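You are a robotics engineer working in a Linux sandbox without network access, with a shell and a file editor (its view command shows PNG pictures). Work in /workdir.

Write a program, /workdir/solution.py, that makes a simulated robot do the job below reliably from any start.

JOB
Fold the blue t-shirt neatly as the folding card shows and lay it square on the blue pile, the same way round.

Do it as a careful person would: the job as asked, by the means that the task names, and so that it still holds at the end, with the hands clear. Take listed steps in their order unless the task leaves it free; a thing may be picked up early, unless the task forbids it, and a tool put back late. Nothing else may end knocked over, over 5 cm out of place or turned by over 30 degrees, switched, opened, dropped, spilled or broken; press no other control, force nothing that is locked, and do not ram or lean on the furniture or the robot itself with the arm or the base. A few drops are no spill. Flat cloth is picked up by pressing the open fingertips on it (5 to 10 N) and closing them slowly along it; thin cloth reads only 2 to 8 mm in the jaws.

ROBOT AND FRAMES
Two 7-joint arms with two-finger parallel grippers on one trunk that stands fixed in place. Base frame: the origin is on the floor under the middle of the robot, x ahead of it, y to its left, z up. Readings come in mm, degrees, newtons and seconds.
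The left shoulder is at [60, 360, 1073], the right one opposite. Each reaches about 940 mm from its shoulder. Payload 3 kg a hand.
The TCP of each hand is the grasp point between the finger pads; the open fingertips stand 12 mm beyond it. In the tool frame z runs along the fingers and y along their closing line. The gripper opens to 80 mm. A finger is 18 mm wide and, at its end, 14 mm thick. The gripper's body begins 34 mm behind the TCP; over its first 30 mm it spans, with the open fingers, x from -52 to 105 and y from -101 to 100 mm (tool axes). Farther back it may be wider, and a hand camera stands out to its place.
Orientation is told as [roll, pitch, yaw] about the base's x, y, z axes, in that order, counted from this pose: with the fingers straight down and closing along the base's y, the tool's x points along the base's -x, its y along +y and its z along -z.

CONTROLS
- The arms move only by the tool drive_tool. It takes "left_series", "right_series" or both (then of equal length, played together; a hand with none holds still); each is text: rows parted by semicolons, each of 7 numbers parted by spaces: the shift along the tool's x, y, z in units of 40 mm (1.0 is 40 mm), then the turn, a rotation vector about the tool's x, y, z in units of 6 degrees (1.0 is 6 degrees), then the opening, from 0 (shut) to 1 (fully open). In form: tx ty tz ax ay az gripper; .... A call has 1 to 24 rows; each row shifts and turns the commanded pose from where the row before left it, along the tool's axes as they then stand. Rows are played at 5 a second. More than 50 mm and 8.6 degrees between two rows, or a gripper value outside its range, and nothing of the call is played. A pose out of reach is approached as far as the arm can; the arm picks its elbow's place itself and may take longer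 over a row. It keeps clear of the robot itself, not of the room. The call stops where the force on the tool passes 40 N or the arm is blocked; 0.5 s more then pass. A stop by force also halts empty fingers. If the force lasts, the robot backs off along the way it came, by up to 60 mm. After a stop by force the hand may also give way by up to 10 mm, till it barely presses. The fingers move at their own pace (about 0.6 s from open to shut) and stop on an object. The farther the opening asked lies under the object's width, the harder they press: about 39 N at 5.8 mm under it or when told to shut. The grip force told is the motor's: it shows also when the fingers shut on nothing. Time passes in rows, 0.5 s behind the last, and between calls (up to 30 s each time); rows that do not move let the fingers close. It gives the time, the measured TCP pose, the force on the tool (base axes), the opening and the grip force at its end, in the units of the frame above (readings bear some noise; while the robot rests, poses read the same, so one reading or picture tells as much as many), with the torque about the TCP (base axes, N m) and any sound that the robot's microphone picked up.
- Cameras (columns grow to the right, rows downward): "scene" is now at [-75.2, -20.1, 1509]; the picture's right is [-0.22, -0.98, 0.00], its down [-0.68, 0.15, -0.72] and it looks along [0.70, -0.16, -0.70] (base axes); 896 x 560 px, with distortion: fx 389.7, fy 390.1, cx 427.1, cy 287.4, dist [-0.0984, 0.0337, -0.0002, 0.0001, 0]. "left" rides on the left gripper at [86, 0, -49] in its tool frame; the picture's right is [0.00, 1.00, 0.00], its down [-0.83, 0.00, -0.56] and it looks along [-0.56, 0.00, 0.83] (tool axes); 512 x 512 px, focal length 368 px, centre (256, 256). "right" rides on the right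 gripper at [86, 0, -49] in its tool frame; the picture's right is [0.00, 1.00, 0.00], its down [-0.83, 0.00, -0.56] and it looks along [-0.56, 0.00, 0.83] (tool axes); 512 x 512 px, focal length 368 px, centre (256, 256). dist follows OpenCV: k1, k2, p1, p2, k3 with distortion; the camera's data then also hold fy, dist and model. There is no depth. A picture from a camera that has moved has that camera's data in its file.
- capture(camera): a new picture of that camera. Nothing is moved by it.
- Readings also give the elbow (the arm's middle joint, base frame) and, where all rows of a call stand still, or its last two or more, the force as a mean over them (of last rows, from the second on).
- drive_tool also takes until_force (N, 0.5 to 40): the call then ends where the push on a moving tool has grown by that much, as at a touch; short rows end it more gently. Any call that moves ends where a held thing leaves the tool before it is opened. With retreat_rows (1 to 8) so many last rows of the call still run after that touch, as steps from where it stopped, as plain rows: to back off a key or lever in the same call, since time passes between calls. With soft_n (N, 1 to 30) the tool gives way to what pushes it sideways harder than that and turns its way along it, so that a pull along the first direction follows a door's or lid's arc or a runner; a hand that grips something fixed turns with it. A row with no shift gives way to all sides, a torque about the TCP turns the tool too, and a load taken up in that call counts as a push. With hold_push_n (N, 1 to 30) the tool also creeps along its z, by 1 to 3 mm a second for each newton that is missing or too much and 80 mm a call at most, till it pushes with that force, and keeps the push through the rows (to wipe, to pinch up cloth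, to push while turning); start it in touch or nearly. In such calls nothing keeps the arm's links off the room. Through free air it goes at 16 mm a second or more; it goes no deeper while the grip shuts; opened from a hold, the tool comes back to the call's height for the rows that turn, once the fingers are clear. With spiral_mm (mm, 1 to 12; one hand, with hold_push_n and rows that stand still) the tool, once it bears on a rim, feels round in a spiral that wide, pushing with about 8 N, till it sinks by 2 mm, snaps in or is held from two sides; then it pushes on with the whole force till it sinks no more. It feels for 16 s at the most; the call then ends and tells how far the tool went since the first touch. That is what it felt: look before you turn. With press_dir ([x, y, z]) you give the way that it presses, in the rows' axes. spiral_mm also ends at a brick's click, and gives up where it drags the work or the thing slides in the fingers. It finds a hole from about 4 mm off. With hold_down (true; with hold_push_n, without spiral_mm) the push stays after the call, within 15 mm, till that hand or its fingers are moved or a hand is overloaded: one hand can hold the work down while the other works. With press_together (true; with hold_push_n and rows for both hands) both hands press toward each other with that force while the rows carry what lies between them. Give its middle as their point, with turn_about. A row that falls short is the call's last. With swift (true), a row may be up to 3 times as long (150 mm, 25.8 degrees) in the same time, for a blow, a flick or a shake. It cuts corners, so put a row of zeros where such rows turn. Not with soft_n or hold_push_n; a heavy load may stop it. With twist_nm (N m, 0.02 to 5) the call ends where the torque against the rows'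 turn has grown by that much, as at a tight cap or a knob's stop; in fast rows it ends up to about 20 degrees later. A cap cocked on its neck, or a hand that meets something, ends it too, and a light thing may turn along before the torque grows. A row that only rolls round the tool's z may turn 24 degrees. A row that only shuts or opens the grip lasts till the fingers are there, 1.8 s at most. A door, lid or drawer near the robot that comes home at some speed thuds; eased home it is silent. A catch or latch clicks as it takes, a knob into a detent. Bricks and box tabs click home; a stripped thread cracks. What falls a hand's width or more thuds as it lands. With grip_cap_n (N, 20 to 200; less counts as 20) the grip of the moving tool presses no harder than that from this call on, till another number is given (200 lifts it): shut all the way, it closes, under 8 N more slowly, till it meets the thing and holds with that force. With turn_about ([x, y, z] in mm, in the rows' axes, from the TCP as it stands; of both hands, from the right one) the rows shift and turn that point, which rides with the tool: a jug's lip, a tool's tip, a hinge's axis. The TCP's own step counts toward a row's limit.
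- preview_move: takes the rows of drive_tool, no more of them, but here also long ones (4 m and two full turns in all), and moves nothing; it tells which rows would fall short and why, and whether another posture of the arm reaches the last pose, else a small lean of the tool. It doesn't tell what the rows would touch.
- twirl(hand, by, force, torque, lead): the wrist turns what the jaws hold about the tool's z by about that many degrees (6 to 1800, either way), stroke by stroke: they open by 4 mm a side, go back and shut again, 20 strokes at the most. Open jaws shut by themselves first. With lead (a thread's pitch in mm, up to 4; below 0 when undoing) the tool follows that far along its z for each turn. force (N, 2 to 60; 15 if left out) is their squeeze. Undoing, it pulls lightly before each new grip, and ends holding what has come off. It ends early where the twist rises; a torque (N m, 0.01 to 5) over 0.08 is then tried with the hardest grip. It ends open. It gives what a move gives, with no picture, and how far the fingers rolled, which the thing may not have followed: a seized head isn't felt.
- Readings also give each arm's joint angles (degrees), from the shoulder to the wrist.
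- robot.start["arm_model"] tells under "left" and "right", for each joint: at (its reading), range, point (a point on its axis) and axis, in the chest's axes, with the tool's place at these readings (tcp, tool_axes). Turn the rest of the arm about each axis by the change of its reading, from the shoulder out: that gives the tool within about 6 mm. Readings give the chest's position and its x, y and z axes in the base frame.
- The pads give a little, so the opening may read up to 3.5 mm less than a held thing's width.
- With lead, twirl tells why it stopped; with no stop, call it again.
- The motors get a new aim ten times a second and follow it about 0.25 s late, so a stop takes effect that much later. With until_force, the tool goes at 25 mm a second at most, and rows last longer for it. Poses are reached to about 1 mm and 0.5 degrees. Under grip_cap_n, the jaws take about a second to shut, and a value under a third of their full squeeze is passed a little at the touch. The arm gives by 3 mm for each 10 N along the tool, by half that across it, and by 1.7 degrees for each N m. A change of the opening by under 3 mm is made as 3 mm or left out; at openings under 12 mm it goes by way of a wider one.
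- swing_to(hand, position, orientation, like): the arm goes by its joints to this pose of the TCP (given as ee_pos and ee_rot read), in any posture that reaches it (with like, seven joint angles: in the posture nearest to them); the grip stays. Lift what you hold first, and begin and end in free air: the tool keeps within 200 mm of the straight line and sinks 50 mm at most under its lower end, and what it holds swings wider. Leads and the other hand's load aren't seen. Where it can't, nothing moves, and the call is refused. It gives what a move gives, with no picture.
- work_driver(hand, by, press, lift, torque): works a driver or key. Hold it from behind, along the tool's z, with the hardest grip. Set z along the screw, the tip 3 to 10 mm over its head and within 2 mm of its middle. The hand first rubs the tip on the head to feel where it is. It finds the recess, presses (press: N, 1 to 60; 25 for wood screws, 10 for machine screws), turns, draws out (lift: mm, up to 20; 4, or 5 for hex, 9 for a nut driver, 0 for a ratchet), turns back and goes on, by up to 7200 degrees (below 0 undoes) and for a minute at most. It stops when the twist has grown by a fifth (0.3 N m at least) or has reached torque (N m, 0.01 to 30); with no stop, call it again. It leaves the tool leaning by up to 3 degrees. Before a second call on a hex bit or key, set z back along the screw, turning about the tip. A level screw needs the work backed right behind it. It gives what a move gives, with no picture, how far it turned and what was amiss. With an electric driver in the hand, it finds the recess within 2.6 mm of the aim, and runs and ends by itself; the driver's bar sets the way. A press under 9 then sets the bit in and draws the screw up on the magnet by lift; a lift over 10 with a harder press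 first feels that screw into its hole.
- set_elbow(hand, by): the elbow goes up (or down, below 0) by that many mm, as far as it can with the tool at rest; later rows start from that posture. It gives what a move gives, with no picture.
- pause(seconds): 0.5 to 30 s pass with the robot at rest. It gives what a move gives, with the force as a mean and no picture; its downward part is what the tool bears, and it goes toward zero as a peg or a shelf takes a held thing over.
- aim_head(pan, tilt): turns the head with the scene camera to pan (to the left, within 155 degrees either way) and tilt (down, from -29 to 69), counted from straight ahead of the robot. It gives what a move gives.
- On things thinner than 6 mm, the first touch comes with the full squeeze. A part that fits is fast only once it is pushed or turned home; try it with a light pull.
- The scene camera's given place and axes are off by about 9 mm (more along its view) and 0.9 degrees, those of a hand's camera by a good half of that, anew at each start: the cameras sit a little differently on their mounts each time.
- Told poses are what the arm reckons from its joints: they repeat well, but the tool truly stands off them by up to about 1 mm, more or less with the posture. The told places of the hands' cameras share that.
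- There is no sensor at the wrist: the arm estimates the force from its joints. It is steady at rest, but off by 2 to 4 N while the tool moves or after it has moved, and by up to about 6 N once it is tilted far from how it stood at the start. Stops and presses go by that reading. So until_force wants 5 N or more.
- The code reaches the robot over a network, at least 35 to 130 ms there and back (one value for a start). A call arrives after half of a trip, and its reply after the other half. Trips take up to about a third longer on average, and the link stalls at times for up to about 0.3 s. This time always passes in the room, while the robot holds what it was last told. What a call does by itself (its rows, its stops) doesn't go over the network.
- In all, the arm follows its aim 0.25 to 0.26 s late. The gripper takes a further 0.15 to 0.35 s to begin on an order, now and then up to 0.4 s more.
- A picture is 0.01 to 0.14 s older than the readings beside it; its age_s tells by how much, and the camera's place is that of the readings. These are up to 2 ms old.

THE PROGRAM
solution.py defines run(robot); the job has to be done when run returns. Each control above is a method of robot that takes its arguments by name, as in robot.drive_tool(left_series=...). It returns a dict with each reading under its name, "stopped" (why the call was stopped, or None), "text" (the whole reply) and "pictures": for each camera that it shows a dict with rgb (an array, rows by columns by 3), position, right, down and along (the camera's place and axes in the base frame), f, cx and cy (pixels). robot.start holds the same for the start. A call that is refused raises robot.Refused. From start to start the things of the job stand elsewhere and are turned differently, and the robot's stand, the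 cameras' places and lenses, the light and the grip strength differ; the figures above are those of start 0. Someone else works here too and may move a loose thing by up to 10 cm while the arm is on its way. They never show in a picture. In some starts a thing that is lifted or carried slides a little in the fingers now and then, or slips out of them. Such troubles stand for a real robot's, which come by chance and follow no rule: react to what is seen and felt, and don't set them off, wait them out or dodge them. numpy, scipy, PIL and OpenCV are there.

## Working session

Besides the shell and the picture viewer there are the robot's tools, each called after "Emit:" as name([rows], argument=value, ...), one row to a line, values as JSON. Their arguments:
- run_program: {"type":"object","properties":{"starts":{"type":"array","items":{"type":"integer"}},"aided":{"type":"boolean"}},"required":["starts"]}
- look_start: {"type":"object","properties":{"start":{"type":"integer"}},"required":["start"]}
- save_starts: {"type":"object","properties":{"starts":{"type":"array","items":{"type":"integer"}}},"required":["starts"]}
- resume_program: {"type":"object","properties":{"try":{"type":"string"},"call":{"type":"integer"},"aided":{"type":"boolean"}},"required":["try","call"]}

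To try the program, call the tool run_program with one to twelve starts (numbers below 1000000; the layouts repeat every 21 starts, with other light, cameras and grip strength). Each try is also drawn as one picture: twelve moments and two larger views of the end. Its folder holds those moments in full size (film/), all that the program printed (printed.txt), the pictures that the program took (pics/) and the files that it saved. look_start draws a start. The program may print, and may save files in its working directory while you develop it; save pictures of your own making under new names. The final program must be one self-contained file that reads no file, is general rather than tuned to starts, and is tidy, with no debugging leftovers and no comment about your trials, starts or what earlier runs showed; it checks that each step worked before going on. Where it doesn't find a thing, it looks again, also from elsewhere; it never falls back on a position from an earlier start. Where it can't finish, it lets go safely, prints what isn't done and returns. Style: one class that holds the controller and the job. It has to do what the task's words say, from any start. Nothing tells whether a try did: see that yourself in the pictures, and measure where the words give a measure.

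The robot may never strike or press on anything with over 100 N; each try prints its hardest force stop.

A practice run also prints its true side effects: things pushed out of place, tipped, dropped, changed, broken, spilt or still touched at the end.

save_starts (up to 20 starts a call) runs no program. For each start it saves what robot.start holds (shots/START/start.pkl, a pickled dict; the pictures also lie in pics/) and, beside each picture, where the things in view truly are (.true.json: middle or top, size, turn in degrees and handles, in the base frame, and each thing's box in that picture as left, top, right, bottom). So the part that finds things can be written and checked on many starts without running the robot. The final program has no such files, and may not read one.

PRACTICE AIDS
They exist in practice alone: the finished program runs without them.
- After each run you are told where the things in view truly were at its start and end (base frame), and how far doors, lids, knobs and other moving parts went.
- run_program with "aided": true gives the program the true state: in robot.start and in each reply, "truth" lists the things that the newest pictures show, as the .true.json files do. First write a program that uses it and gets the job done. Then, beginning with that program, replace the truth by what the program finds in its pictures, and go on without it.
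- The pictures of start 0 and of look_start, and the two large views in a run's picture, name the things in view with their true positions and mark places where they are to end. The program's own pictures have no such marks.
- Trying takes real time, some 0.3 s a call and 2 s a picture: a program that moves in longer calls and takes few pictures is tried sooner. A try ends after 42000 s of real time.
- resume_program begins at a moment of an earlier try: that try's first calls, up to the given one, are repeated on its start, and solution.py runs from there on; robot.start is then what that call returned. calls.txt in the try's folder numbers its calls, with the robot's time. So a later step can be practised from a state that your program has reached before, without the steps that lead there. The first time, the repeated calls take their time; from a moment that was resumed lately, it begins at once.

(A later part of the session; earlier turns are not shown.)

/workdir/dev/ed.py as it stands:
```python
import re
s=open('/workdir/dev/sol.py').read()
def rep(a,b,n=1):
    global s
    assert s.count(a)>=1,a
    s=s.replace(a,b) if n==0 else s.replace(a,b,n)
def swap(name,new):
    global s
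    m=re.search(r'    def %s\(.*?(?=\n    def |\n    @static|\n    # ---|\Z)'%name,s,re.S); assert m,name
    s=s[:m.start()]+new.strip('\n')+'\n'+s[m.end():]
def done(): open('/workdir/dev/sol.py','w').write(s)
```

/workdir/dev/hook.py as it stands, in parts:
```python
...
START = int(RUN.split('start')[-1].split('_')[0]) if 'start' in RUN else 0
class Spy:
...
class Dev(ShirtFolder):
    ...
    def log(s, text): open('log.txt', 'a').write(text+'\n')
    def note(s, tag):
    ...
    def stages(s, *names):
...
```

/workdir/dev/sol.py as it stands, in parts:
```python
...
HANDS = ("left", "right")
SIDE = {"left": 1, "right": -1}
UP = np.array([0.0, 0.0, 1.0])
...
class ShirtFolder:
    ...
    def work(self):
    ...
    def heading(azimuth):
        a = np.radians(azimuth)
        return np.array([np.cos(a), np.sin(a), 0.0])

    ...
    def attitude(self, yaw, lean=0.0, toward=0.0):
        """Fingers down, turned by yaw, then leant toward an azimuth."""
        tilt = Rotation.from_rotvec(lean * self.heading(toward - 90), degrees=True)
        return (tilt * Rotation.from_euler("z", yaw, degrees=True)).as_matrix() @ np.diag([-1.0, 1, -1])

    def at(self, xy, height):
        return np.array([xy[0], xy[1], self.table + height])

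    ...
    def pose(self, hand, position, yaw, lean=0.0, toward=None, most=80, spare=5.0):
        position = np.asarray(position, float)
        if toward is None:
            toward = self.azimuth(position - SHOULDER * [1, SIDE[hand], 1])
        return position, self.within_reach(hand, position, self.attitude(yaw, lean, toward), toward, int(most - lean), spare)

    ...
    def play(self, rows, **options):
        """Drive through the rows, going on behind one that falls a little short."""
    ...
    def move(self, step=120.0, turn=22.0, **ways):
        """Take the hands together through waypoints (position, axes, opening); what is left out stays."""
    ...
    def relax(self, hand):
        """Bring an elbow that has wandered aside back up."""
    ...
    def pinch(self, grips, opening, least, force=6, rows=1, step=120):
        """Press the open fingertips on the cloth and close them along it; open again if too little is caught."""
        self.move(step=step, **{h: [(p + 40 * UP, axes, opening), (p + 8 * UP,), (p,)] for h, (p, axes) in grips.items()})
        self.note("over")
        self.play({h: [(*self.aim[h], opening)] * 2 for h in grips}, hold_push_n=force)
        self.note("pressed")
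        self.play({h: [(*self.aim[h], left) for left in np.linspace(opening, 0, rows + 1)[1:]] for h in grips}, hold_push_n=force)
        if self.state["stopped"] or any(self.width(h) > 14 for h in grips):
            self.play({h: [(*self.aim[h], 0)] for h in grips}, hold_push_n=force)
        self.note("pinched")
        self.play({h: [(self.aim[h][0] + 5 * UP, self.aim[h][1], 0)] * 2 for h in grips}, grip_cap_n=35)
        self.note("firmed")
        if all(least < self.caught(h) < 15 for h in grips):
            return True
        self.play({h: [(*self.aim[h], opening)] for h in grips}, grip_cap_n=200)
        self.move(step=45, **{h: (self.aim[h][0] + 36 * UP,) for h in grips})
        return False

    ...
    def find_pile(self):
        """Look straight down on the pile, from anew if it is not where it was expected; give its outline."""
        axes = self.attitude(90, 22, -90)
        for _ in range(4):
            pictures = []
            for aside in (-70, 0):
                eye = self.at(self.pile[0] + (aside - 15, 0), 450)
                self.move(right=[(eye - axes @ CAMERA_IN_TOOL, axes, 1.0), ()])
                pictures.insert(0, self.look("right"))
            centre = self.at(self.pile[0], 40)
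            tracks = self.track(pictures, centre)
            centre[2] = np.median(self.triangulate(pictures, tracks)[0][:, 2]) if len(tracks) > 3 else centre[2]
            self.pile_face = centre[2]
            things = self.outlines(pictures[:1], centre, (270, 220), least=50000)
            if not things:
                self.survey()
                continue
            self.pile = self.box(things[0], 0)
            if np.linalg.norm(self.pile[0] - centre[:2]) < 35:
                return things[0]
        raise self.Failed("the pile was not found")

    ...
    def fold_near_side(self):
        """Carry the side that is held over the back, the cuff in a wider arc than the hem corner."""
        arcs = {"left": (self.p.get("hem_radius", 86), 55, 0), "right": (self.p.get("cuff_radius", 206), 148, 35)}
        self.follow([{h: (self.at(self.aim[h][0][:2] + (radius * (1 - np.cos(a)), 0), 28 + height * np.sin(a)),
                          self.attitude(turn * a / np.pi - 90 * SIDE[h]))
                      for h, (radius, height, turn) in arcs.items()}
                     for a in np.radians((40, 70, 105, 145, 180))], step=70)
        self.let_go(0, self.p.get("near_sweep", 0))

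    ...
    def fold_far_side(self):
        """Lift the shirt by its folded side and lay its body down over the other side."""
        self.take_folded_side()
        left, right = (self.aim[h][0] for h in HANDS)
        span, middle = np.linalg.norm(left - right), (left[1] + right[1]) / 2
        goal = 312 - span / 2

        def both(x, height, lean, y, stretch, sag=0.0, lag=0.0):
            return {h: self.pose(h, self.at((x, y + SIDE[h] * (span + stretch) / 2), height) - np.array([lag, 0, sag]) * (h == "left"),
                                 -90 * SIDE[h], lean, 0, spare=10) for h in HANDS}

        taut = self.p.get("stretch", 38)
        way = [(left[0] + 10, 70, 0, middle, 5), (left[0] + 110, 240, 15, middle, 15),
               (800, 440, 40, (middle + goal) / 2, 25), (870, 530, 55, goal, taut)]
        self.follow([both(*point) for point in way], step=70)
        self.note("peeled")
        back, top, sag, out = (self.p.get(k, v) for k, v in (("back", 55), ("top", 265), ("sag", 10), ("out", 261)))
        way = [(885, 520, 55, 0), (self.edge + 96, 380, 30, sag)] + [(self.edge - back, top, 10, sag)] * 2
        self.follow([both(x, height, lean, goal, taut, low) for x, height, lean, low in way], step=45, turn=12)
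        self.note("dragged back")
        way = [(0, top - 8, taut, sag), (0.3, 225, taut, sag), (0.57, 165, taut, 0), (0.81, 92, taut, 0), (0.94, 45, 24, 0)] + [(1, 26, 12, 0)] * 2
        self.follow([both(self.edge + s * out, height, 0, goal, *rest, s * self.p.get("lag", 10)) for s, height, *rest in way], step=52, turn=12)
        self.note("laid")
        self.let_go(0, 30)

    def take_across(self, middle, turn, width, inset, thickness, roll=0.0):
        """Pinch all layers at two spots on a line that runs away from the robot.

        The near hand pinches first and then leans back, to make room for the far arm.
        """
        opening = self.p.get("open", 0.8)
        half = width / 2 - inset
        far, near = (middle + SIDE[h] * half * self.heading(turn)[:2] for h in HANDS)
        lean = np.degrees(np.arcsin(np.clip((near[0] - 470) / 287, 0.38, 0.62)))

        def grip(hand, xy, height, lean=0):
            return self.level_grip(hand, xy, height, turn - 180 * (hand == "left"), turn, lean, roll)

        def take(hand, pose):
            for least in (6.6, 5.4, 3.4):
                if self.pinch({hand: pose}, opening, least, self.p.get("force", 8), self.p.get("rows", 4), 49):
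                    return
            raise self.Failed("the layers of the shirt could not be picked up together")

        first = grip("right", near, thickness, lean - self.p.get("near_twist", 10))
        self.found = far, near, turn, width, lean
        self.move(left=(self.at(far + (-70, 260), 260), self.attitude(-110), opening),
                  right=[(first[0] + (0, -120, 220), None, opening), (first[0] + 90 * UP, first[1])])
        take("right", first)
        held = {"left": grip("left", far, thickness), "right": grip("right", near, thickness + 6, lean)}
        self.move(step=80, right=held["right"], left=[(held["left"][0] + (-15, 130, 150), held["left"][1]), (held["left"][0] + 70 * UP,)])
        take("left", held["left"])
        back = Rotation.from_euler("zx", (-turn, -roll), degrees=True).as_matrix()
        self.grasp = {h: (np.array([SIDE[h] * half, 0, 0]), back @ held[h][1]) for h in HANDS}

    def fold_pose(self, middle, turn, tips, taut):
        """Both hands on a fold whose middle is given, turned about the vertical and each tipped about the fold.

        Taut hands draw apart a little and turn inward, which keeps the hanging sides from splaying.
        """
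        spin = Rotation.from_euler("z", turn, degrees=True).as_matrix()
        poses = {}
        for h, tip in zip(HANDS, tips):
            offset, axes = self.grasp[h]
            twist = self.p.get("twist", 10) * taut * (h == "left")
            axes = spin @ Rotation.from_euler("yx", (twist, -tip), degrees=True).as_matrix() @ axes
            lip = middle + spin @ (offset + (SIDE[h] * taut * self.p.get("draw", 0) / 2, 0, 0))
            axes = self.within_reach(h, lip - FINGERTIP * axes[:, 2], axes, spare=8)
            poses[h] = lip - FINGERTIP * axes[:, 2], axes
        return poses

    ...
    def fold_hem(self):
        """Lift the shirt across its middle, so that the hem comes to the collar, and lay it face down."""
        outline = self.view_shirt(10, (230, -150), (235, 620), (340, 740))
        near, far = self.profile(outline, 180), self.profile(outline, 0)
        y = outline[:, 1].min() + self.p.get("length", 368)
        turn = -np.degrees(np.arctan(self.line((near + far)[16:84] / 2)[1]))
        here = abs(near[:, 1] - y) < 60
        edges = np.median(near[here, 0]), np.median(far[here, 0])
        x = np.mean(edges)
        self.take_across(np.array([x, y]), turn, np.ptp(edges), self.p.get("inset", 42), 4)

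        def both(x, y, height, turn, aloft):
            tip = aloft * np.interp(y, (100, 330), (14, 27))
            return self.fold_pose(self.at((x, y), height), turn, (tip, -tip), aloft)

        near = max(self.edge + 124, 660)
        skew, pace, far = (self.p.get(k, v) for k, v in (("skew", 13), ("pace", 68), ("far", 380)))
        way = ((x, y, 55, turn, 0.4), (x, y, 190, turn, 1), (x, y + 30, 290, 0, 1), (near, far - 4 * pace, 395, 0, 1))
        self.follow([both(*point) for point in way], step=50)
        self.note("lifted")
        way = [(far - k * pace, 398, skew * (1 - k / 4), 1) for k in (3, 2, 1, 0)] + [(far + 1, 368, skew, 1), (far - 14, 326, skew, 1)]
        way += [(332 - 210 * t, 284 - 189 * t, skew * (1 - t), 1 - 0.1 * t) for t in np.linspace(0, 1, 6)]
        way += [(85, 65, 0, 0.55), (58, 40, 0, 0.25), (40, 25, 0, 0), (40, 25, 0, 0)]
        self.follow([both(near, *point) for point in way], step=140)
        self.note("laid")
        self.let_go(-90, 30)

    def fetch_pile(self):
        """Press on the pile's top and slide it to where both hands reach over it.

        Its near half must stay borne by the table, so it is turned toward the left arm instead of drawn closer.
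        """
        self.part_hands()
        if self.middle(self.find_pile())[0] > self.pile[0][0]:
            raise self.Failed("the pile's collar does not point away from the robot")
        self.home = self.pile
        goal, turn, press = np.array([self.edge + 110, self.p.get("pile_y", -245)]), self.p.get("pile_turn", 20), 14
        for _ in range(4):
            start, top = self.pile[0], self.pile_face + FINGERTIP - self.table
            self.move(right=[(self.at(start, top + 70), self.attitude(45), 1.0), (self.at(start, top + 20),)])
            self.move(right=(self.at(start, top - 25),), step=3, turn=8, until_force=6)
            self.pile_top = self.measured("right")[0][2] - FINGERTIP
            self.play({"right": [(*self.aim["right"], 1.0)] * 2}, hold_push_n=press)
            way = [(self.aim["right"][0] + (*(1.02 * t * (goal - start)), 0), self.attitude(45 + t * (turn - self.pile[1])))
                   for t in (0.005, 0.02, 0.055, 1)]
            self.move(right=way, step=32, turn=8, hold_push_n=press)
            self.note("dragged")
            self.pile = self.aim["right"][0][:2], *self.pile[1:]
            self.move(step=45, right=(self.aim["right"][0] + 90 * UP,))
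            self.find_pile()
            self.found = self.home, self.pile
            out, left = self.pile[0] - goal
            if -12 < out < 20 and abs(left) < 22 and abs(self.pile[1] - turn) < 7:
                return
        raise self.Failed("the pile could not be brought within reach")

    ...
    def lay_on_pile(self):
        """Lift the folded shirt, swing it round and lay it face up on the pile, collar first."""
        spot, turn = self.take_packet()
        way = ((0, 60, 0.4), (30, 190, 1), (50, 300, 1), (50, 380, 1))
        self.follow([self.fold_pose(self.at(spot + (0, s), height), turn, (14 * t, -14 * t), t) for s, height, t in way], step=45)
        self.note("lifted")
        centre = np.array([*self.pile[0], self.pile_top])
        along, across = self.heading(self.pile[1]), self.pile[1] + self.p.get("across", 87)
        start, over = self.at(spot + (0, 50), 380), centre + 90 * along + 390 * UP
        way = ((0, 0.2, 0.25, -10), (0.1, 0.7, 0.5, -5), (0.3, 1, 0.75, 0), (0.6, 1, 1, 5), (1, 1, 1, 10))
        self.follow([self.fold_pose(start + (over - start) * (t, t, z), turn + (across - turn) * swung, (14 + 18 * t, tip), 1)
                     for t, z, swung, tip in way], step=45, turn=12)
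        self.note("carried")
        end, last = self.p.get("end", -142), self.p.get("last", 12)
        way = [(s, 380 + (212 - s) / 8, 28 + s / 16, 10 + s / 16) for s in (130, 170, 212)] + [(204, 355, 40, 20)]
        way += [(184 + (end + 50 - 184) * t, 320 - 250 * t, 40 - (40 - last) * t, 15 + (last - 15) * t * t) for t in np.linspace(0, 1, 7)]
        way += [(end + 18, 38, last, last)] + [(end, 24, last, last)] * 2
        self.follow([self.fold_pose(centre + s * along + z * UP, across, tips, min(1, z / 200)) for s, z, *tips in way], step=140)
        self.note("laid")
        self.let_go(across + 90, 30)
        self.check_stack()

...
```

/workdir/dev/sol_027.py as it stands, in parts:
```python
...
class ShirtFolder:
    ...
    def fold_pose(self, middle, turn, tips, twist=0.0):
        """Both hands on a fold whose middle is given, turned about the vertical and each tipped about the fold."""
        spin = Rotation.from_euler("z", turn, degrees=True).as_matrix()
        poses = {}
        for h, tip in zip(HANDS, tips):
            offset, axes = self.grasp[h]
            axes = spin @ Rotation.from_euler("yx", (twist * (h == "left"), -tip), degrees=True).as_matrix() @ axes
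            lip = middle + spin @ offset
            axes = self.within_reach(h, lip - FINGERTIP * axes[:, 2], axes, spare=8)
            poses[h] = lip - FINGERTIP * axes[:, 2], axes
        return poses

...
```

```bash
cd /workdir; cat > /tmp/e.py <<'E'
exec(open('/workdir/dev/ed.py').read())
rep('grip_cap_n=35','grip_cap_n=20')
rep('"cuff_radius", 206','"cuff_radius", 199'); rep('("out", 261)','("out", 255)'); rep('("top", 265)','("top", 257)')
rep('(("skew", 13), ("pace", 68)','(("skew", 14), ("pace", 72)')
rep('''            self.play({"right": [(*self.aim["right"], 1.0)] * 2}, hold_push_n=press)
            way = [(self.aim["right"][0] + (*(1.02 * t * (goal - start)), 0), self.attitude(45 + t * (turn - self.pile[1])))
                   for t in (0.005, 0.02, 0.055, 1)]
            self.move(right=way, step=32, turn=8, hold_push_n=press)
''','''            depth = self.p.get("depth", 6)
            if not depth:
                self.play({"right": [(*self.aim["right"], 1.0)] * 2}, hold_push_n=press)
            way = [(self.aim["right"][0] + (*(1.02 * t * (goal - start)), -depth), self.attitude(45 + t * (turn - self.pile[1])))
                   for t in (0, 0.005, 0.02, 0.055, 1)[not depth:]]
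            with suppress(self.Failed):
                self.move(right=way, step=32, turn=8, **({} if depth else {"hold_push_n": press}))
''')
rep('''        centre = np.array([*self.pile[0], self.pile_top])
''','''        aside = self.p.get("aside", 7) + max(self.pile[3] - self.home[3], 0) / 2
        centre = np.array([*self.pile[0], self.pile_top]) + aside * self.heading(self.pile[1] + 90)
''')
rep('''        far, near = (middle + SIDE[h] * half * self.heading(turn)[:2] for h in HANDS)
''','''        offsets = {"left": half - np.clip(2 * half - 152, 0, self.p.get("extra", 8)), "right": -half}
        far, near = (middle + offsets[h] * self.heading(turn)[:2] for h in HANDS)
''')
rep('np.array([SIDE[h] * half, 0, 0])','np.array([offsets[h], 0, 0])')
rep('''            lip = middle + spin @ (offset + (SIDE[h] * taut * self.p.get("draw", 0) / 2, 0, 0))
''','''            lip = middle + spin @ offset
''')
rep('Taut hands draw apart a little and turn inward, which keeps the hanging sides from splaying.','Aloft the far hand turns inward, which keeps the hanging side from splaying.')
done()
E
python /tmp/e.py; cat > dev/r19.py <<'E'
def run(robot):
    s = Dev(Spy(robot)); k=START%12; s.shots=(); s.save=lambda:0
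    s.stages('get_ready','take_side')
    s.move(**{h:(s.aim[h][0]+90*UP,) for h in HANDS})
    s.move(left=[((700,300,1000),),((690,400,900),)],right=[((640,-100,1000),),((680,130,900),)])
    s.play({h:[(*s.aim[h],1.0)] for h in HANDS},grip_cap_n=200)
    s.move(**{h:(s.aim[h][0]+130*UP,) for h in HANDS})
    for depth in np.roll([0,4.5,6,7.5],k):
        s.p['depth']=float(depth); s.log('depth %s'%depth)
        s.stages('fetch_pile','return_pile')
E
cat dev/sol.py dev/hook.py dev/r19.py > solution.py; python dev/fake.py | tail -8
```

```text
lifted 103.7 [ 759   68 1131] [ 578   61 1131]
carried 107.2 [ 668 -119 1175] [ 726 -292 1176]
laid 110.5 [ 454 -199  811] [ 507 -371  810]
opened 111.2 [ 454 -199  811] [ 507 -371  810]
== lay_on_pile
beside 117.7 [ 500  450 1100] [561 -81 755]
pushed 122.0 [ 500  450 1100] [ 762 -527  755]
== return_pile
```

Emit:
run_program(starts=[60,61,62,63,64,66,67,68,69,70,71,16], aided=true)

```text
start 60: the program ran to its end; ended at 273 s after 258 calls; force stops 2, the hardest at 40 N; side effects: gown pile was pushed out of place; picture: runs/035_start60/film.png
truly, at the start (base frame, mm): blue t-shirt middle [682.0, -246.0, 755.0], its own corners (two of the hem, then the upper outer ends) [[780.0, 17.0, 755.0], [750.0, 8.0, 742.0], [801.0, -149.0, 771.0], [546.0, -266.0, 751.0]], the middle of its top edge [690.0, -399.0, 747.0], 32% lying open
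truly, at the end (base frame, mm): blue t-shirt middle [717.0, 77.0, 755.0], its own corners (two of the hem, then the upper outer ends) [[681.0, 451.0, 744.0], [907.0, 200.0, 742.0], [893.0, -114.0, 771.0], [672.0, 196.0, 784.0]], the middle of its top edge [648.0, -50.0, 749.0], 39% lying open; folded blue t-shirt middle [612.0, -332.0, 769.0], turned -51.0 degrees; folded blue t-shirt middle [613.0, -334.0, 749.0], turned -54.0 degrees

start 61: the program ran to its end; ended at 128 s after 130 calls; force stops 0; side effects: gown pile was pushed out of place; picture: runs/035_start61/film.png
truly, at the start (base frame, mm): blue t-shirt middle [765.0, -149.0, 755.0], its own corners (two of the hem, then the upper outer ends) [[811.0, 129.0, 755.0], [783.0, 114.0, 742.0], [863.0, -31.0, 771.0], [636.0, -194.0, 751.0]], the middle of its top edge [802.0, -297.0, 747.0], 31% lying open
truly, at the end (base frame, mm): blue t-shirt middle [737.0, 88.0, 754.0], its own corners (two of the hem, then the upper outer ends) [[706.0, 459.0, 749.0], [873.0, 269.0, 741.0], [956.0, 3.0, 771.0], [689.0, 160.0, 796.0]], the middle of its top edge [708.0, -71.0, 746.0], 39% lying open; folded blue t-shirt middle [655.0, -321.0, 769.0], turned -57.0 degrees; folded blue t-shirt middle [659.0, -335.0, 749.0], turned -59.0 degrees

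start 62: the program ran to its end; ended at 267 s after 248 calls; force stops 5, the hardest at 40 N; side effects: gown pile was pushed out of place; picture: runs/035_start62/film.png
truly, at the start (base frame, mm): blue t-shirt middle [678.0, -240.0, 755.0], its own corners (two of the hem, then the upper outer ends) [[778.0, 22.0, 755.0], [748.0, 14.0, 742.0], [798.0, -144.0, 771.0], [543.0, -259.0, 751.0]], the middle of its top edge [686.0, -393.0, 747.0], 32% lying open
truly, at the end (base frame, mm): blue t-shirt middle [709.0, 85.0, 755.0], its own corners (two of the hem, then the upper outer ends) [[689.0, 459.0, 750.0], [904.0, 202.0, 741.0], [871.0, -120.0, 771.0], [673.0, 206.0, 782.0]], the middle of its top edge [625.0, -27.0, 754.0], 38% lying open; folded blue t-shirt middle [603.0, -295.0, 769.0], turned 41.0 degrees; folded blue t-shirt middle [614.0, -292.0, 749.0], turned 38.0 degrees

start 63: the program ran to its end; ended at 211 s after 199 calls; force stops 1, the hardest at 40 N; side effects: gown pile was pushed out of place; picture: runs/035_start63/film.png
truly, at the start (base frame, mm): blue t-shirt middle [755.0, -169.0, 755.0], its own corners (two of the hem, then the upper outer ends) [[814.0, 105.0, 755.0], [786.0, 92.0, 742.0], [859.0, -56.0, 771.0], [624.0, -208.0, 751.0]], the middle of its top edge [786.0, -319.0, 747.0], 32% lying open
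truly, at the end (base frame, mm): blue t-shirt middle [737.0, 93.0, 754.0], its own corners (two of the hem, then the upper outer ends) [[696.0, 456.0, 742.0], [914.0, 240.0, 742.0], [953.0, -26.0, 771.0], [678.0, 185.0, 782.0]], the middle of its top edge [692.0, -37.0, 760.0], 39% lying open; folded blue t-shirt middle [632.0, -296.0, 769.0], turned 36.0 degrees; folded blue t-shirt middle [645.0, -291.0, 749.0], turned 33.0 degrees

start 64: the program ran to its end; ended at 206 s after 207 calls; force stops 1, the hardest at 40 N; side effects: gown pile was pushed out of place; picture: runs/035_start64/film.png
truly, at the start (base frame, mm): blue t-shirt middle [750.0, -189.0, 755.0], its own corners (two of the hem, then the upper outer ends) [[829.0, 80.0, 755.0], [800.0, 69.0, 742.0], [863.0, -84.0, 771.0], [617.0, -219.0, 751.0]], the middle of its top edge [770.0, -341.0, 747.0], 32% lying open
truly, at the end (base frame, mm): blue t-shirt middle [735.0, 88.0, 754.0], its own corners (two of the hem, then the upper outer ends) [[678.0, 455.0, 746.0], [902.0, 229.0, 742.0], [951.0, -75.0, 771.0], [648.0, 197.0, 761.0]], the middle of its top edge [687.0, -34.0, 756.0], 38% lying open; folded blue t-shirt middle [632.0, -298.0, 769.0], turned 37.0 degrees; folded blue t-shirt middle [644.0, -295.0, 749.0], turned 34.0 degrees

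start 66: the program ran to its end; ended at 125 s after 130 calls; force stops 0; side effects: gown pile was pushed out of place; picture: runs/035_start66/film.png
truly, at the start (base frame, mm): blue t-shirt middle [777.0, -188.0, 755.0], its own corners (two of the hem, then the upper outer ends) [[853.0, 82.0, 755.0], [824.0, 71.0, 742.0], [888.0, -82.0, 771.0], [644.0, -219.0, 751.0]], the middle of its top edge [799.0, -340.0, 747.0], 32% lying open
truly, at the end (base frame, mm): blue t-shirt middle [748.0, 69.0, 753.0], its own corners (two of the hem, then the upper outer ends) [[685.0, 441.0, 742.0], [906.0, 232.0, 742.0], [975.0, -67.0, 771.0], [676.0, 168.0, 784.0]], the middle of its top edge [708.0, -87.0, 746.0], 44% lying open; folded blue t-shirt middle [641.0, -330.0, 769.0], turned -68.0 degrees; folded blue t-shirt middle [646.0, -343.0, 749.0], turned -71.0 degrees

start 67: the program ran to its end; ended at 149 s after 130 calls; force stops 0; side effects: gown pile was pushed out of place; picture: runs/035_start67/film.png
truly, at the start (base frame, mm): blue t-shirt middle [745.0, -171.0, 755.0], its own corners (two of the hem, then the upper outer ends) [[781.0, 108.0, 755.0], [754.0, 93.0, 742.0], [840.0, -49.0, 771.0], [618.0, -220.0, 751.0]], the middle of its top edge [788.0, -317.0, 747.0], 32% lying open
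truly, at the end (base frame, mm): blue t-shirt middle [734.0, 96.0, 755.0], its own corners (two of the hem, then the upper outer ends) [[692.0, 465.0, 744.0], [878.0, 278.0, 742.0], [949.0, 8.0, 772.0], [686.0, 171.0, 790.0]], the middle of its top edge [697.0, -60.0, 747.0], 38% lying open; folded blue t-shirt middle [653.0, -325.0, 769.0], turned -44.0 degrees; folded blue t-shirt middle [657.0, -335.0, 749.0], turned -47.0 degrees

start 68: the program ran to its end; ended at 295 s after 262 calls; force stops 1, the hardest at 40 N; side effects: gown pile was pushed out of place; picture: runs/035_start68/film.png
truly, at the start (base frame, mm): blue t-shirt middle [717.0, -244.0, 755.0], its own corners (two of the hem, then the upper outer ends) [[774.0, 31.0, 755.0], [746.0, 18.0, 742.0], [821.0, -130.0, 771.0], [587.0, -285.0, 751.0]], the middle of its top edge [749.0, -394.0, 747.0], 32% lying open
truly, at the end (base frame, mm): blue t-shirt middle [730.0, 83.0, 754.0], its own corners (two of the hem, then the upper outer ends) [[682.0, 449.0, 742.0], [891.0, 228.0, 741.0], [925.0, -94.0, 771.0], [648.0, 204.0, 783.0]], the middle of its top edge [674.0, -42.0, 752.0], 37% lying open; folded blue t-shirt middle [622.0, -239.0, 769.0], turned -70.0 degrees; folded blue t-shirt middle [626.0, -248.0, 749.0], turned -72.0 degrees

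start 69: the program ran to its end; ended at 271 s after 250 calls; force stops 1, the hardest at 40 N; side effects: gown pile was pushed out of place; picture: runs/035_start69/film.png
truly, at the start (base frame, mm): blue t-shirt middle [779.0, -185.0, 755.0], its own corners (two of the hem, then the upper outer ends) [[844.0, 89.0, 755.0], [815.0, 77.0, 742.0], [885.0, -74.0, 771.0], [647.0, -221.0, 751.0]], the middle of its top edge [806.0, -335.0, 747.0], 32% lying open; folded blue t-shirt middle [768.0, -656.0, 769.0], turned -93.0 degrees; folded blue t-shirt middle [773.0, -667.0, 749.0], turned -95.0 degrees
truly, at the end (base frame, mm): blue t-shirt middle [754.0, 88.0, 754.0], its own corners (two of the hem, then the upper outer ends) [[692.0, 441.0, 742.0], [920.0, 242.0, 742.0], [987.0, -43.0, 771.0], [708.0, 161.0, 786.0]], the middle of its top edge [723.0, -46.0, 753.0], 42% lying open; folded blue t-shirt middle [676.0, -263.0, 769.0], turned 2.0 degrees; folded blue t-shirt middle [680.0, -256.0, 749.0], turned -3.0 degrees

start 70: the program ran to its end; ended at 243 s after 234 calls; force stops 3, the hardest at 40 N; side effects: gown pile was pushed out of place; picture: runs/035_start70/film.png
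truly, at the start (base frame, mm): blue t-shirt middle [676.0, -253.0, 755.0], its own corners (two of the hem, then the upper outer ends) [[750.0, 17.0, 755.0], [721.0, 6.0, 742.0], [786.0, -146.0, 771.0], [543.0, -285.0, 751.0]], the middle of its top edge [698.0, -404.0, 747.0], 32% lying open
truly, at the end (base frame, mm): blue t-shirt middle [720.0, 81.0, 754.0], its own corners (two of the hem, then the upper outer ends) [[679.0, 464.0, 747.0], [891.0, 225.0, 742.0], [922.0, -96.0, 771.0], [683.0, 190.0, 786.0]], the middle of its top edge [657.0, -55.0, 749.0], 38% lying open; folded blue t-shirt middle [596.0, -308.0, 769.0], turned -51.0 degrees; folded blue t-shirt middle [599.0, -318.0, 749.0], turned -54.0 degrees

start 71: the program ran to its end; ended at 250 s after 239 calls; force stops 2, the hardest at 40 N; side effects: gown pile was pushed out of place; picture: runs/035_start71/film.png
truly, at the start (base frame, mm): blue t-shirt middle [745.0, -171.0, 755.0], its own corners (two of the hem, then the upper outer ends) [[782.0, 107.0, 755.0], [755.0, 92.0, 742.0], [840.0, -50.0, 771.0], [618.0, -221.0, 751.0]], the middle of its top edge [788.0, -318.0, 747.0], 32% lying open
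truly, at the end (base frame, mm): blue t-shirt middle [737.0, 99.0, 755.0], its own corners (two of the hem, then the upper outer ends) [[685.0, 459.0, 754.0], [872.0, 270.0, 741.0], [963.0, 4.0, 771.0], [663.0, 189.0, 788.0]], the middle of its top edge [705.0, -34.0, 763.0], 36% lying open; folded blue t-shirt middle [624.0, -299.0, 769.0], turned 41.0 degrees; folded blue t-shirt middle [645.0, -300.0, 704.0], turned 39.0 degrees

start 16: the program ran to its end; ended at 208 s after 191 calls; force stops 1, the hardest at 40 N; side effects: gown pile was pushed out of place; picture: runs/035_start16/film.png
truly, at the start (base frame, mm): blue t-shirt middle [762.0, -154.0, 755.0], its own corners (two of the hem, then the upper outer ends) [[792.0, 125.0, 755.0], [765.0, 109.0, 742.0], [854.0, -31.0, 771.0], [636.0, -207.0, 751.0]], the middle of its top edge [809.0, -300.0, 747.0], 32% lying open; folded blue t-shirt middle [764.0, -671.0, 769.0], turned -87.0 degrees
truly, at the end (base frame, mm): blue t-shirt middle [739.0, 103.0, 754.0], its own corners (two of the hem, then the upper outer ends) [[680.0, 466.0, 752.0], [875.0, 278.0, 742.0], [961.0, 8.0, 771.0], [702.0, 174.0, 785.0]], the middle of its top edge [707.0, -35.0, 756.0], 38% lying open; folded blue t-shirt middle [625.0, -302.0, 769.0], turned 38.0 degrees; folded blue t-shirt middle [637.0, -299.0, 739.0], turned 35.0 degrees
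```

```bash
cd /workdir; for s in 60 61 64 68; do echo "=== $s"; sed -n '/^depth/,$p' runs/035_start$s/log.txt | grep -v "beside\|^  File\|^    \|Traceback\|^$" | sed 's/ own.*top[0-9]*//; s/ box[^ ]*//; s/L\[[^ ]* w[0-9.]* //; s/folding card.*//; s/folded blue //g' | cut -c1-170; done
```

```text
=== 60
depth 0.0
48 dragged t55.4 R[620,-237,787] w79.0 F[2,-8,14] [631,-243,767]/-72.0 [636,-251,749]/-75.0 @13:17
   STOP call 60 drive_tool stopped in row 2 (right hand): the force on the tool passed its limit at 40 N (the readings are from after the stop); the commanded pose is now
61 dragged t68.1 R[622,-244,787] w80.0 F[3,6,15] [621,-328,767]/-53.0 [624,-340,749]/-55.0 @13:21
74 dragged t79.9 R[622,-246,787] w79.0 F[0,-10,14] [623,-239,767]/-70.0 [627,-249,749]/-73.0 @13:23
87 dragged t92.7 R[622,-244,787] w80.0 F[5,6,11] [615,-327,767]/-51.0 [618,-338,749]/-54.0 @13:30
<run_path>.ShirtFolder.Failed: the pile could not be brought within reach
depth 4.5
105 dragged t113.3 R[620,-244,788] w79.5 F[0,-5,5] [621,-244,768]/-68.0 [625,-257,749]/-70.0 @13:32
117 dragged t124.9 R[620,-245,789] w79.8 F[2,3,6] [610,-319,768]/-55.0 [613,-323,749]/-59.0 @13:35
129 dragged t137.3 R[620,-246,788] w80.0 F[0,-4,6] [622,-247,768]/-68.0 [627,-249,749]/-72.0 @13:37
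141 dragged t149.7 R[620,-246,788] w79.8 F[3,2,7] [613,-331,768]/-51.0 [615,-334,749]/-55.0 @13:41
<run_path>.ShirtFolder.Failed: the pile could not be brought within reach
depth 6.0
159 dragged t170.5 R[620,-244,788] w79.5 F[-2,-6,8] [622,-244,768]/-67.0 [627,-248,749]/-71.0 @13:42
171 dragged t182.3 R[620,-244,788] w80.0 F[1,3,8] [616,-332,768]/-48.0 [617,-335,749]/-52.0 @13:45
183 dragged t194.2 R[620,-245,788] w79.2 F[-2,-6,10] [623,-245,767]/-67.0 [628,-248,749]/-71.0 @13:47
195 dragged t205.8 R[621,-244,788] w80.0 F[3,4,8] [616,-331,768]/-49.0 [617,-333,749]/-53.0 @13:50
<run_path>.ShirtFolder.Failed: the pile could not be brought within reach
depth 7.5
213 dragged t225.1 R[622,-244,788] w79.0 F[-3,-4,14] [621,-243,767]/-67.0 [627,-247,749]/-70.0 @13:53
225 dragged t237.8 R[621,-244,788] w80.0 F[3,2,12] [617,-335,767]/-47.0 [618,-336,749]/-51.0 @13:56
237 dragged t250.8 R[620,-244,787] w79.5 F[0,-5,14] [623,-243,767]/-69.0 [629,-244,749]/-73.0 @13:57
249 dragged t264.8 R[621,-244,788] w80.0 F[3,6,9] [613,-331,767]/-51.0 [614,-333,749]/-54.0 @13:58
<run_path>.ShirtFolder.Failed: the pile could not be brought within reach
=== 61
depth 7.5
47 dragged t57.0 R[670,-237,788] w79.2 F[1,-4,9] [685,-255,768]/-75.0 [690,-262,749]/-78.0 @13:17
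59 dragged t69.0 R[669,-244,788] w79.8 F[4,5,11] [656,-320,768]/-57.0 [660,-334,749]/-59.0 @13:20
<run_path>.ShirtFolder.Failed: the pile was not found
depth 0.0
<run_path>.ShirtFolder.Failed: the pile was not found
depth 4.5
<run_path>.ShirtFolder.Failed: the pile was not found
depth 6.0
<run_path>.ShirtFolder.Failed: the pile was not found
=== 64
depth 0.0
48 dragged t55.3 R[671,-237,787] w79.6 F[0,-5,16] [683,-248,767]/-73.0 [688,-255,749]/-76.0 @13:17
61 dragged t67.9 R[671,-243,787] w80.0 F[5,4,13] [654,-303,767]/-56.0 [658,-316,749]/-58.0 @13:20
70 dragged t77.0 R[670,-243,788] w80.0 F[2,7,13] [657,-327,767]/-42.0 [660,-335,749]/-44.0 @13:26
<run_path>.ShirtFolder.Failed: the pile was not found
depth 4.5
104 dragged t104.8 R[670,-245,788] w80.0 F[3,4,7] [660,-346,768]/-31.0 [661,-351,749]/-33.0 @13:30
116 dragged t117.0 R[670,-243,788] w79.6 F[2,-1,5] [668,-272,768]/-9.0 [678,-270,749]/-12.0 @13:33
128 dragged t128.8 R[668,-244,788] w80.0 F[1,4,5] [626,-314,768]/4.0 [631,-309,749]/1.0 @13:35
140 dragged t140.4 R[670,-245,788] w80.0 F[-3,-3,6] [674,-262,768]/17.0 [681,-258,749]/14.0 @13:37
<run_path>.ShirtFolder.Failed: the pile could not be brought within reach
depth 6.0
159 dragged t161.2 R[668,-246,788] w80.0 F[3,5,5] [644,-334,768]/34.0 [657,-331,749]/31.0 @13:41
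   STOP call 171 drive_tool stopped in row 3 (right hand): the force on the tool passed its limit at 40 N (the readings are from after the stop); the commanded pose is no
   SHORT call 171 {'right': ([670.0, -243.0, 784.0], [644.0, -337.0, 789.0])} stopped in row 3 (right hand): the force on the tool passed its limit at 40 N (the readings 
171 dragged t172.4 R[644,-337,789] w80.0 F[0,2,4] [644,-335,768]/34.0 [657,-331,749]/32.0 @13:42
179 dragged t181.1 R[670,-245,788] w80.0 F[-2,-2,10] [671,-245,768]/22.0 [682,-240,749]/19.0 @13:43
191 dragged t192.0 R[669,-244,788] w80.0 F[4,6,9] [634,-297,768]/37.0 [646,-294,749]/34.0 @13:46
<run_path>.ShirtFolder.Failed: the pile could not be brought within reach
depth 7.5
<run_path>.ShirtFolder.Failed: the pile's collar does not point away from the robot
=== 68
depth 0.0
48 dragged t58.8 R[620,-237,788] w79.2 F[2,-4,12] [627,-240,767]/-69.0 [631,-251,749]/-72.0 @13:19
61 dragged t73.1 R[622,-242,788] w79.8 F[5,5,14] [598,-316,767]/-51.0 [601,-327,749]/-54.0 @13:24
74 dragged t86.5 R[621,-246,788] w79.5 F[-4,-4,16] [622,-243,767]/-69.0 [626,-255,749]/-71.0 @13:27
87 dragged t100.3 R[622,-243,787] w80.0 F[2,7,15] [604,-342,767]/-49.0 [606,-352,749]/-52.0 @13:33
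<run_path>.ShirtFolder.Failed: the pile could not be brought within reach
depth 4.5
105 dragged t122.8 R[621,-243,788] w79.5 F[2,-4,7] [622,-241,768]/-67.0 [625,-255,749]/-69.0 @13:35
117 dragged t135.2 R[620,-245,788] w79.8 F[4,2,6] [601,-343,768]/-49.0 [603,-353,749]/-51.0 @13:38
129 dragged t149.3 R[620,-244,789] w80.0 F[0,0,7] [622,-242,768]/-69.0 [626,-252,749]/-71.0 @13:40
141 dragged t162.1 R[619,-245,789] w79.8 F[5,5,3] [600,-341,768]/-50.0 [603,-350,749]/-52.0 @13:43
<run_path>.ShirtFolder.Failed: the pile could not be brought within reach
depth 6.0
159 dragged t183.9 R[620,-244,788] w79.5 F[0,-4,10] [622,-240,768]/-70.0 [626,-249,749]/-72.0 @13:45
   STOP call 171 drive_tool stopped in row 3 (right hand): the force on the tool passed its limit at 40 N (the readings are from after the stop); the commanded pose is no
   SHORT call 171 {'right': ([619.0, -247.0, 783.0], [672.0, -153.0, 789.0])} stopped in row 3 (right hand): the force on the tool passed its limit at 40 N (the readings 
171 dragged t196.8 R[672,-153,789] w80.0 F[0,1,4] [622,-240,768]/-70.0 [626,-249,749]/-72.0 @13:48
179 dragged t206.7 R[621,-245,788] w80.0 F[3,6,8] [611,-371,768]/-50.0 [613,-379,749]/-52.0 @13:53
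195 dragged t223.6 R[620,-243,788] w79.5 F[1,-2,6] [622,-242,768]/-69.0 [626,-252,749]/-71.0 @13:56
<run_path>.ShirtFolder.Failed: the pile could not be brought within reach
depth 7.5
213 dragged t244.3 R[620,-245,788] w80.0 F[4,5,10] [613,-376,768]/-49.0 [616,-384,749]/-51.0 @13:57
229 dragged t260.5 R[621,-244,788] w79.5 F[-2,-3,9] [623,-242,768]/-69.0 [627,-251,749]/-71.0 @13:59
241 dragged t275.6 R[621,-243,788] w80.0 F[5,6,13] [603,-345,768]/-49.0 [605,-353,749]/-52.0 @14:00
253 dragged t288.1 R[621,-244,788] w79.5 F[-1,-3,12] [622,-239,768]/-70.0 [627,-248,749]/-72.0 @14:00
<run_path>.ShirtFolder.Failed: the pile could not be brought within reach
```

```bash
cd /workdir; grep -h "found" runs/035_start60/log.txt | tail -4 | cut -c1-220; python dev/s.py 035_start60,035_start64,034_start60,034_start64 "fetchpile_right@3" 4 400 400,900,-520,80,775; python - <<'E'
import re,glob,numpy as np
for d in sorted(glob.glob('/workdir/runs/035_start*')):
    L=open(d+'/log.txt').read().split('\n'); i=[k for k,l in enumerate(L) if l.startswith('depth')][0]
    l=[l for l in L[i:] if ' dragged ' in l][0]; dep=None; stops=[]
    for x in L:
        if x.startswith('depth'): dep=x.split()[1]
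        if 'STOP' in x and '40 N' in x: stops.append((dep,x.split()[2],re.search(r'row \d+',x).group(0)))
    print(d[-2:],L[i],re.search(r'R\[\S+',l).group(0),re.search(r' F\S+',l).group(0),re.findall(r'folded blue (\S+)',l),stops)
E
```

```text
    s.tag = s.stage = n.replace('_', ''); s.found = None; getattr(s, n)(); s.note('== '+n)
    s.tag = s.stage = n.replace('_', ''); s.found = None; getattr(s, n)(); s.note('== '+n)
    s.tag = s.stage = n.replace('_', ''); s.found = None; getattr(s, n)(); s.note('== '+n)
    s.tag = s.stage = n.replace('_', ''); s.found = None; getattr(s, n)(); s.note('== '+n)
16 depth 0.0 R[668,-239,788]  F[-2,-11,14] ['[677,-249,767]/-76.0', '[681,-252,749]/-79.0'] [('6.0', '180', 'row 3')]
60 depth 0.0 R[620,-237,787]  F[2,-8,14] ['[631,-243,767]/-72.0', '[636,-251,749]/-75.0'] [('0.0', '60', 'row 2')]
61 depth 7.5 R[670,-237,788]  F[1,-4,9] ['[685,-255,768]/-75.0', '[690,-262,749]/-78.0'] []
62 depth 6.0 R[623,-238,787]  F[0,-4,12] ['[634,-252,767]/-72.0', '[638,-260,749]/-75.0'] [('7.5', '113', 'row 3'), ('7.5', '121', 'row 2'), ('0.0', '187', 'row 2'), ('4.5', '243', 'row 6')]
63 depth 4.5 R[670,-236,788]  F[0,-5,10] ['[685,-279,768]/-83.0', '[690,-282,749]/-86.0'] [('6.0', '133', 'row 3')]
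64 depth 0.0 R[671,-237,787]  F[0,-5,16] ['[683,-248,767]/-73.0', '[688,-255,749]/-76.0'] [('6.0', '171', 'row 3')]
66 depth 6.0 R[668,-236,788]  F[0,-4,6] ['[681,-272,768]/-86.0', '[687,-278,749]/-89.0'] []
67 depth 4.5 R[670,-235,790]  F[-1,0,6] ['[687,-287,768]/-81.0', '[692,-286,749]/-83.0'] []
68 depth 0.0 R[620,-237,788]  F[2,-4,12] ['[627,-240,767]/-69.0', '[631,-251,749]/-72.0'] [('6.0', '171', 'row 3')]
69 depth 7.5 R[668,-238,788]  F[0,-3,8] ['[687,-267,768]/-78.0', '[692,-269,749]/-81.0'] [('7.5', '71', 'row 3')]
70 depth 6.0 R[616,-237,788]  F[1,-6,8] ['[630,-260,768]/-82.0', '[635,-261,749]/-85.0'] [('7.5', '101', 'row 3'), ('7.5', '109', 'row 3'), ('0.0', '173', 'row 2')]
71 depth 4.5 R[668,-236,788]  F[2,-3,6] ['[684,-274,768]/-83.0', '[690,-276,749]/-86.0'] [('6.0', '113', 'row 8'), ('0.0', '234', 'row 5')]
```

View /workdir/pics/a.jpg

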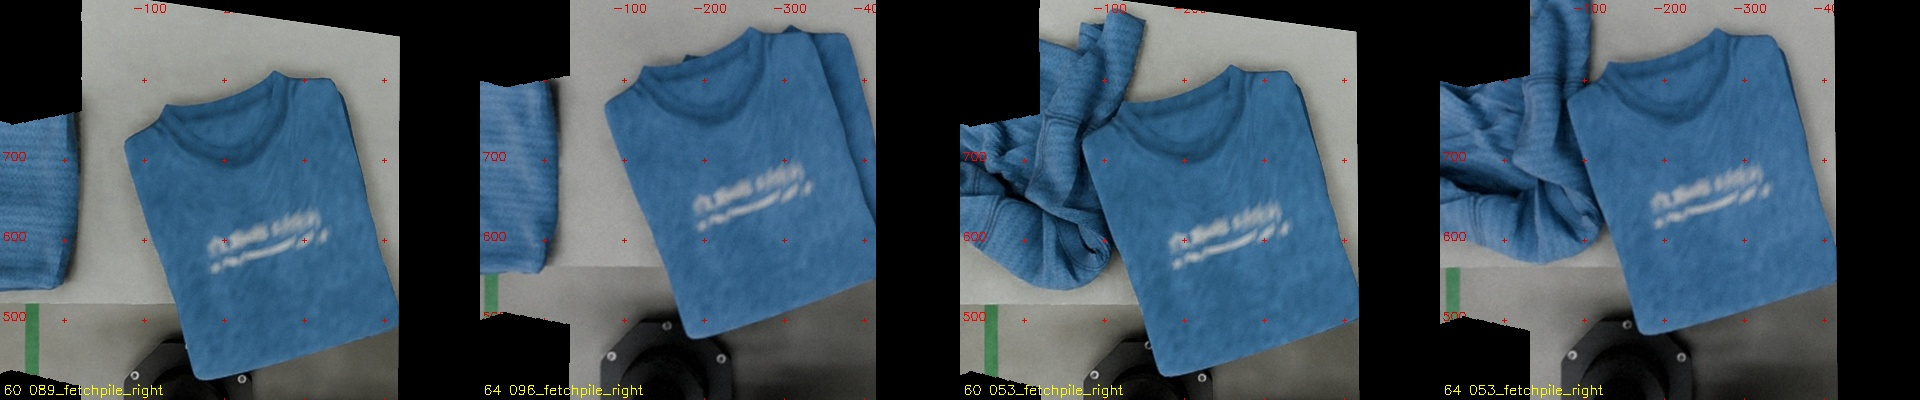

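```bash
cd /workdir; cat > /tmp/e.py <<'E'
exec(open('/workdir/dev/ed.py').read())
rep('''            depth = self.p.get("depth", 6)
            if not depth:
                self.play({"right": [(*self.aim["right"], 1.0)] * 2}, hold_push_n=press)
            way = [(self.aim["right"][0] + (*(1.02 * t * (goal - start)), -depth), self.attitude(45 + t * (turn - self.pile[1])))
                   for t in (0, 0.005, 0.02, 0.055, 1)[not depth:]]
            with suppress(self.Failed):
                self.move(right=way, step=32, turn=8, **({} if depth else {"hold_push_n": press}))
''','''            for share in (0.55, 1):
                self.play({"right": [(*self.aim["right"], 1.0)] * 2}, hold_push_n=share * press)
            way = [(self.aim["right"][0] + (*(1.02 * t * (goal - start)), 0), self.attitude(45 + t * (turn - self.pile[1])))
                   for t in (0.005, 0.02, 0.045, 0.08, 0.125, 1)]
            self.move(right=way, step=26, turn=8, hold_push_n=press)
''')
rep('eye = self.at(self.pile[0] + (aside - 15, 0), 450)','eye = self.at(self.pile[0] + (aside - 15, -20), 475)')
done()
E
python /tmp/e.py; cat > dev/r20.py <<'E'
class T(Dev):
    def pat(s):
        along,left=s.heading(s.pile[1]),s.heading(s.pile[1]+90); c=np.array([*s.pile[0],s.pile_top]); yaw=s.pile[1]+90
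        s.move(right=(s.aim['right'][0]+120*UP,)); s.move(right=(c-100*along+200*UP,s.attitude(yaw),1.0)); s.relax('right')
        for a,l in ((-130,110),(-60,112),(20,116),(-130,-112),(-60,-114),(10,-118),(-130,0)):
            p,axes=s.pose('right',c+a*along+l*left+26*UP,yaw)
            s.move(right=[(p+50*UP,axes),(p+8*UP,),(p,),(p,),(p+50*UP,)],step=100); s.note('patted')
        s.find_pile()
def run(robot):
    s = T(Spy(robot)); k=START%12; s.p['joints']=1; s.shots=()
    tw=[10,15][k//3%2]; s.p.update(extra=[0,8,16][k%3],twist=tw,near_twist=tw)
    s.log(str(s.p))
    s.work(); s.stages('final','pat')
    s.log('edge %s table %s'%(s.edge,s.table))
E
cat dev/sol.py dev/hook.py dev/r20.py > solution.py; cp dev/sol.py dev/sol_036.py; python dev/fake.py | tail -22
```

```text
lifted 59.5 [ 749   95 1146] [ 559   89 1146]
laid 63.2 [748  40 777] [559  40 776]
opened 63.9 [748  40 777] [559  40 776]
== fold_hem
dragged 79.5 [ 500  450 1100] [ 617 -236  787]
== fetch_pile
pinched 85.6 [ 689  274 1000] [580  13 761]
firmed 86.5 [ 689  274 1000] [580  13 766]
pinched 91.2 [ 689  274 1000] [580  13 761]
firmed 92.1 [ 689  274 1000] [580  13 766]
pinched 97.1 [759  13 759] [578  13 768]
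firmed 98.0 [759  13 764] [578  13 768]
pinched 102.7 [759  13 759] [578  13 768]
firmed 103.6 [759  13 764] [578  13 768]
lifted 106.1 [ 759   68 1131] [ 578   61 1131]
carried 109.6 [ 668 -119 1175] [ 726 -292 1176]
laid 112.9 [ 454 -199  811] [ 507 -371  810]
opened 113.6 [ 454 -199  811] [ 507 -371  810]
== lay_on_pile
beside 120.1 [ 500  450 1100] [561 -81 755]
pushed 124.4 [ 500  450 1100] [ 762 -527  755]
== return_pile
```

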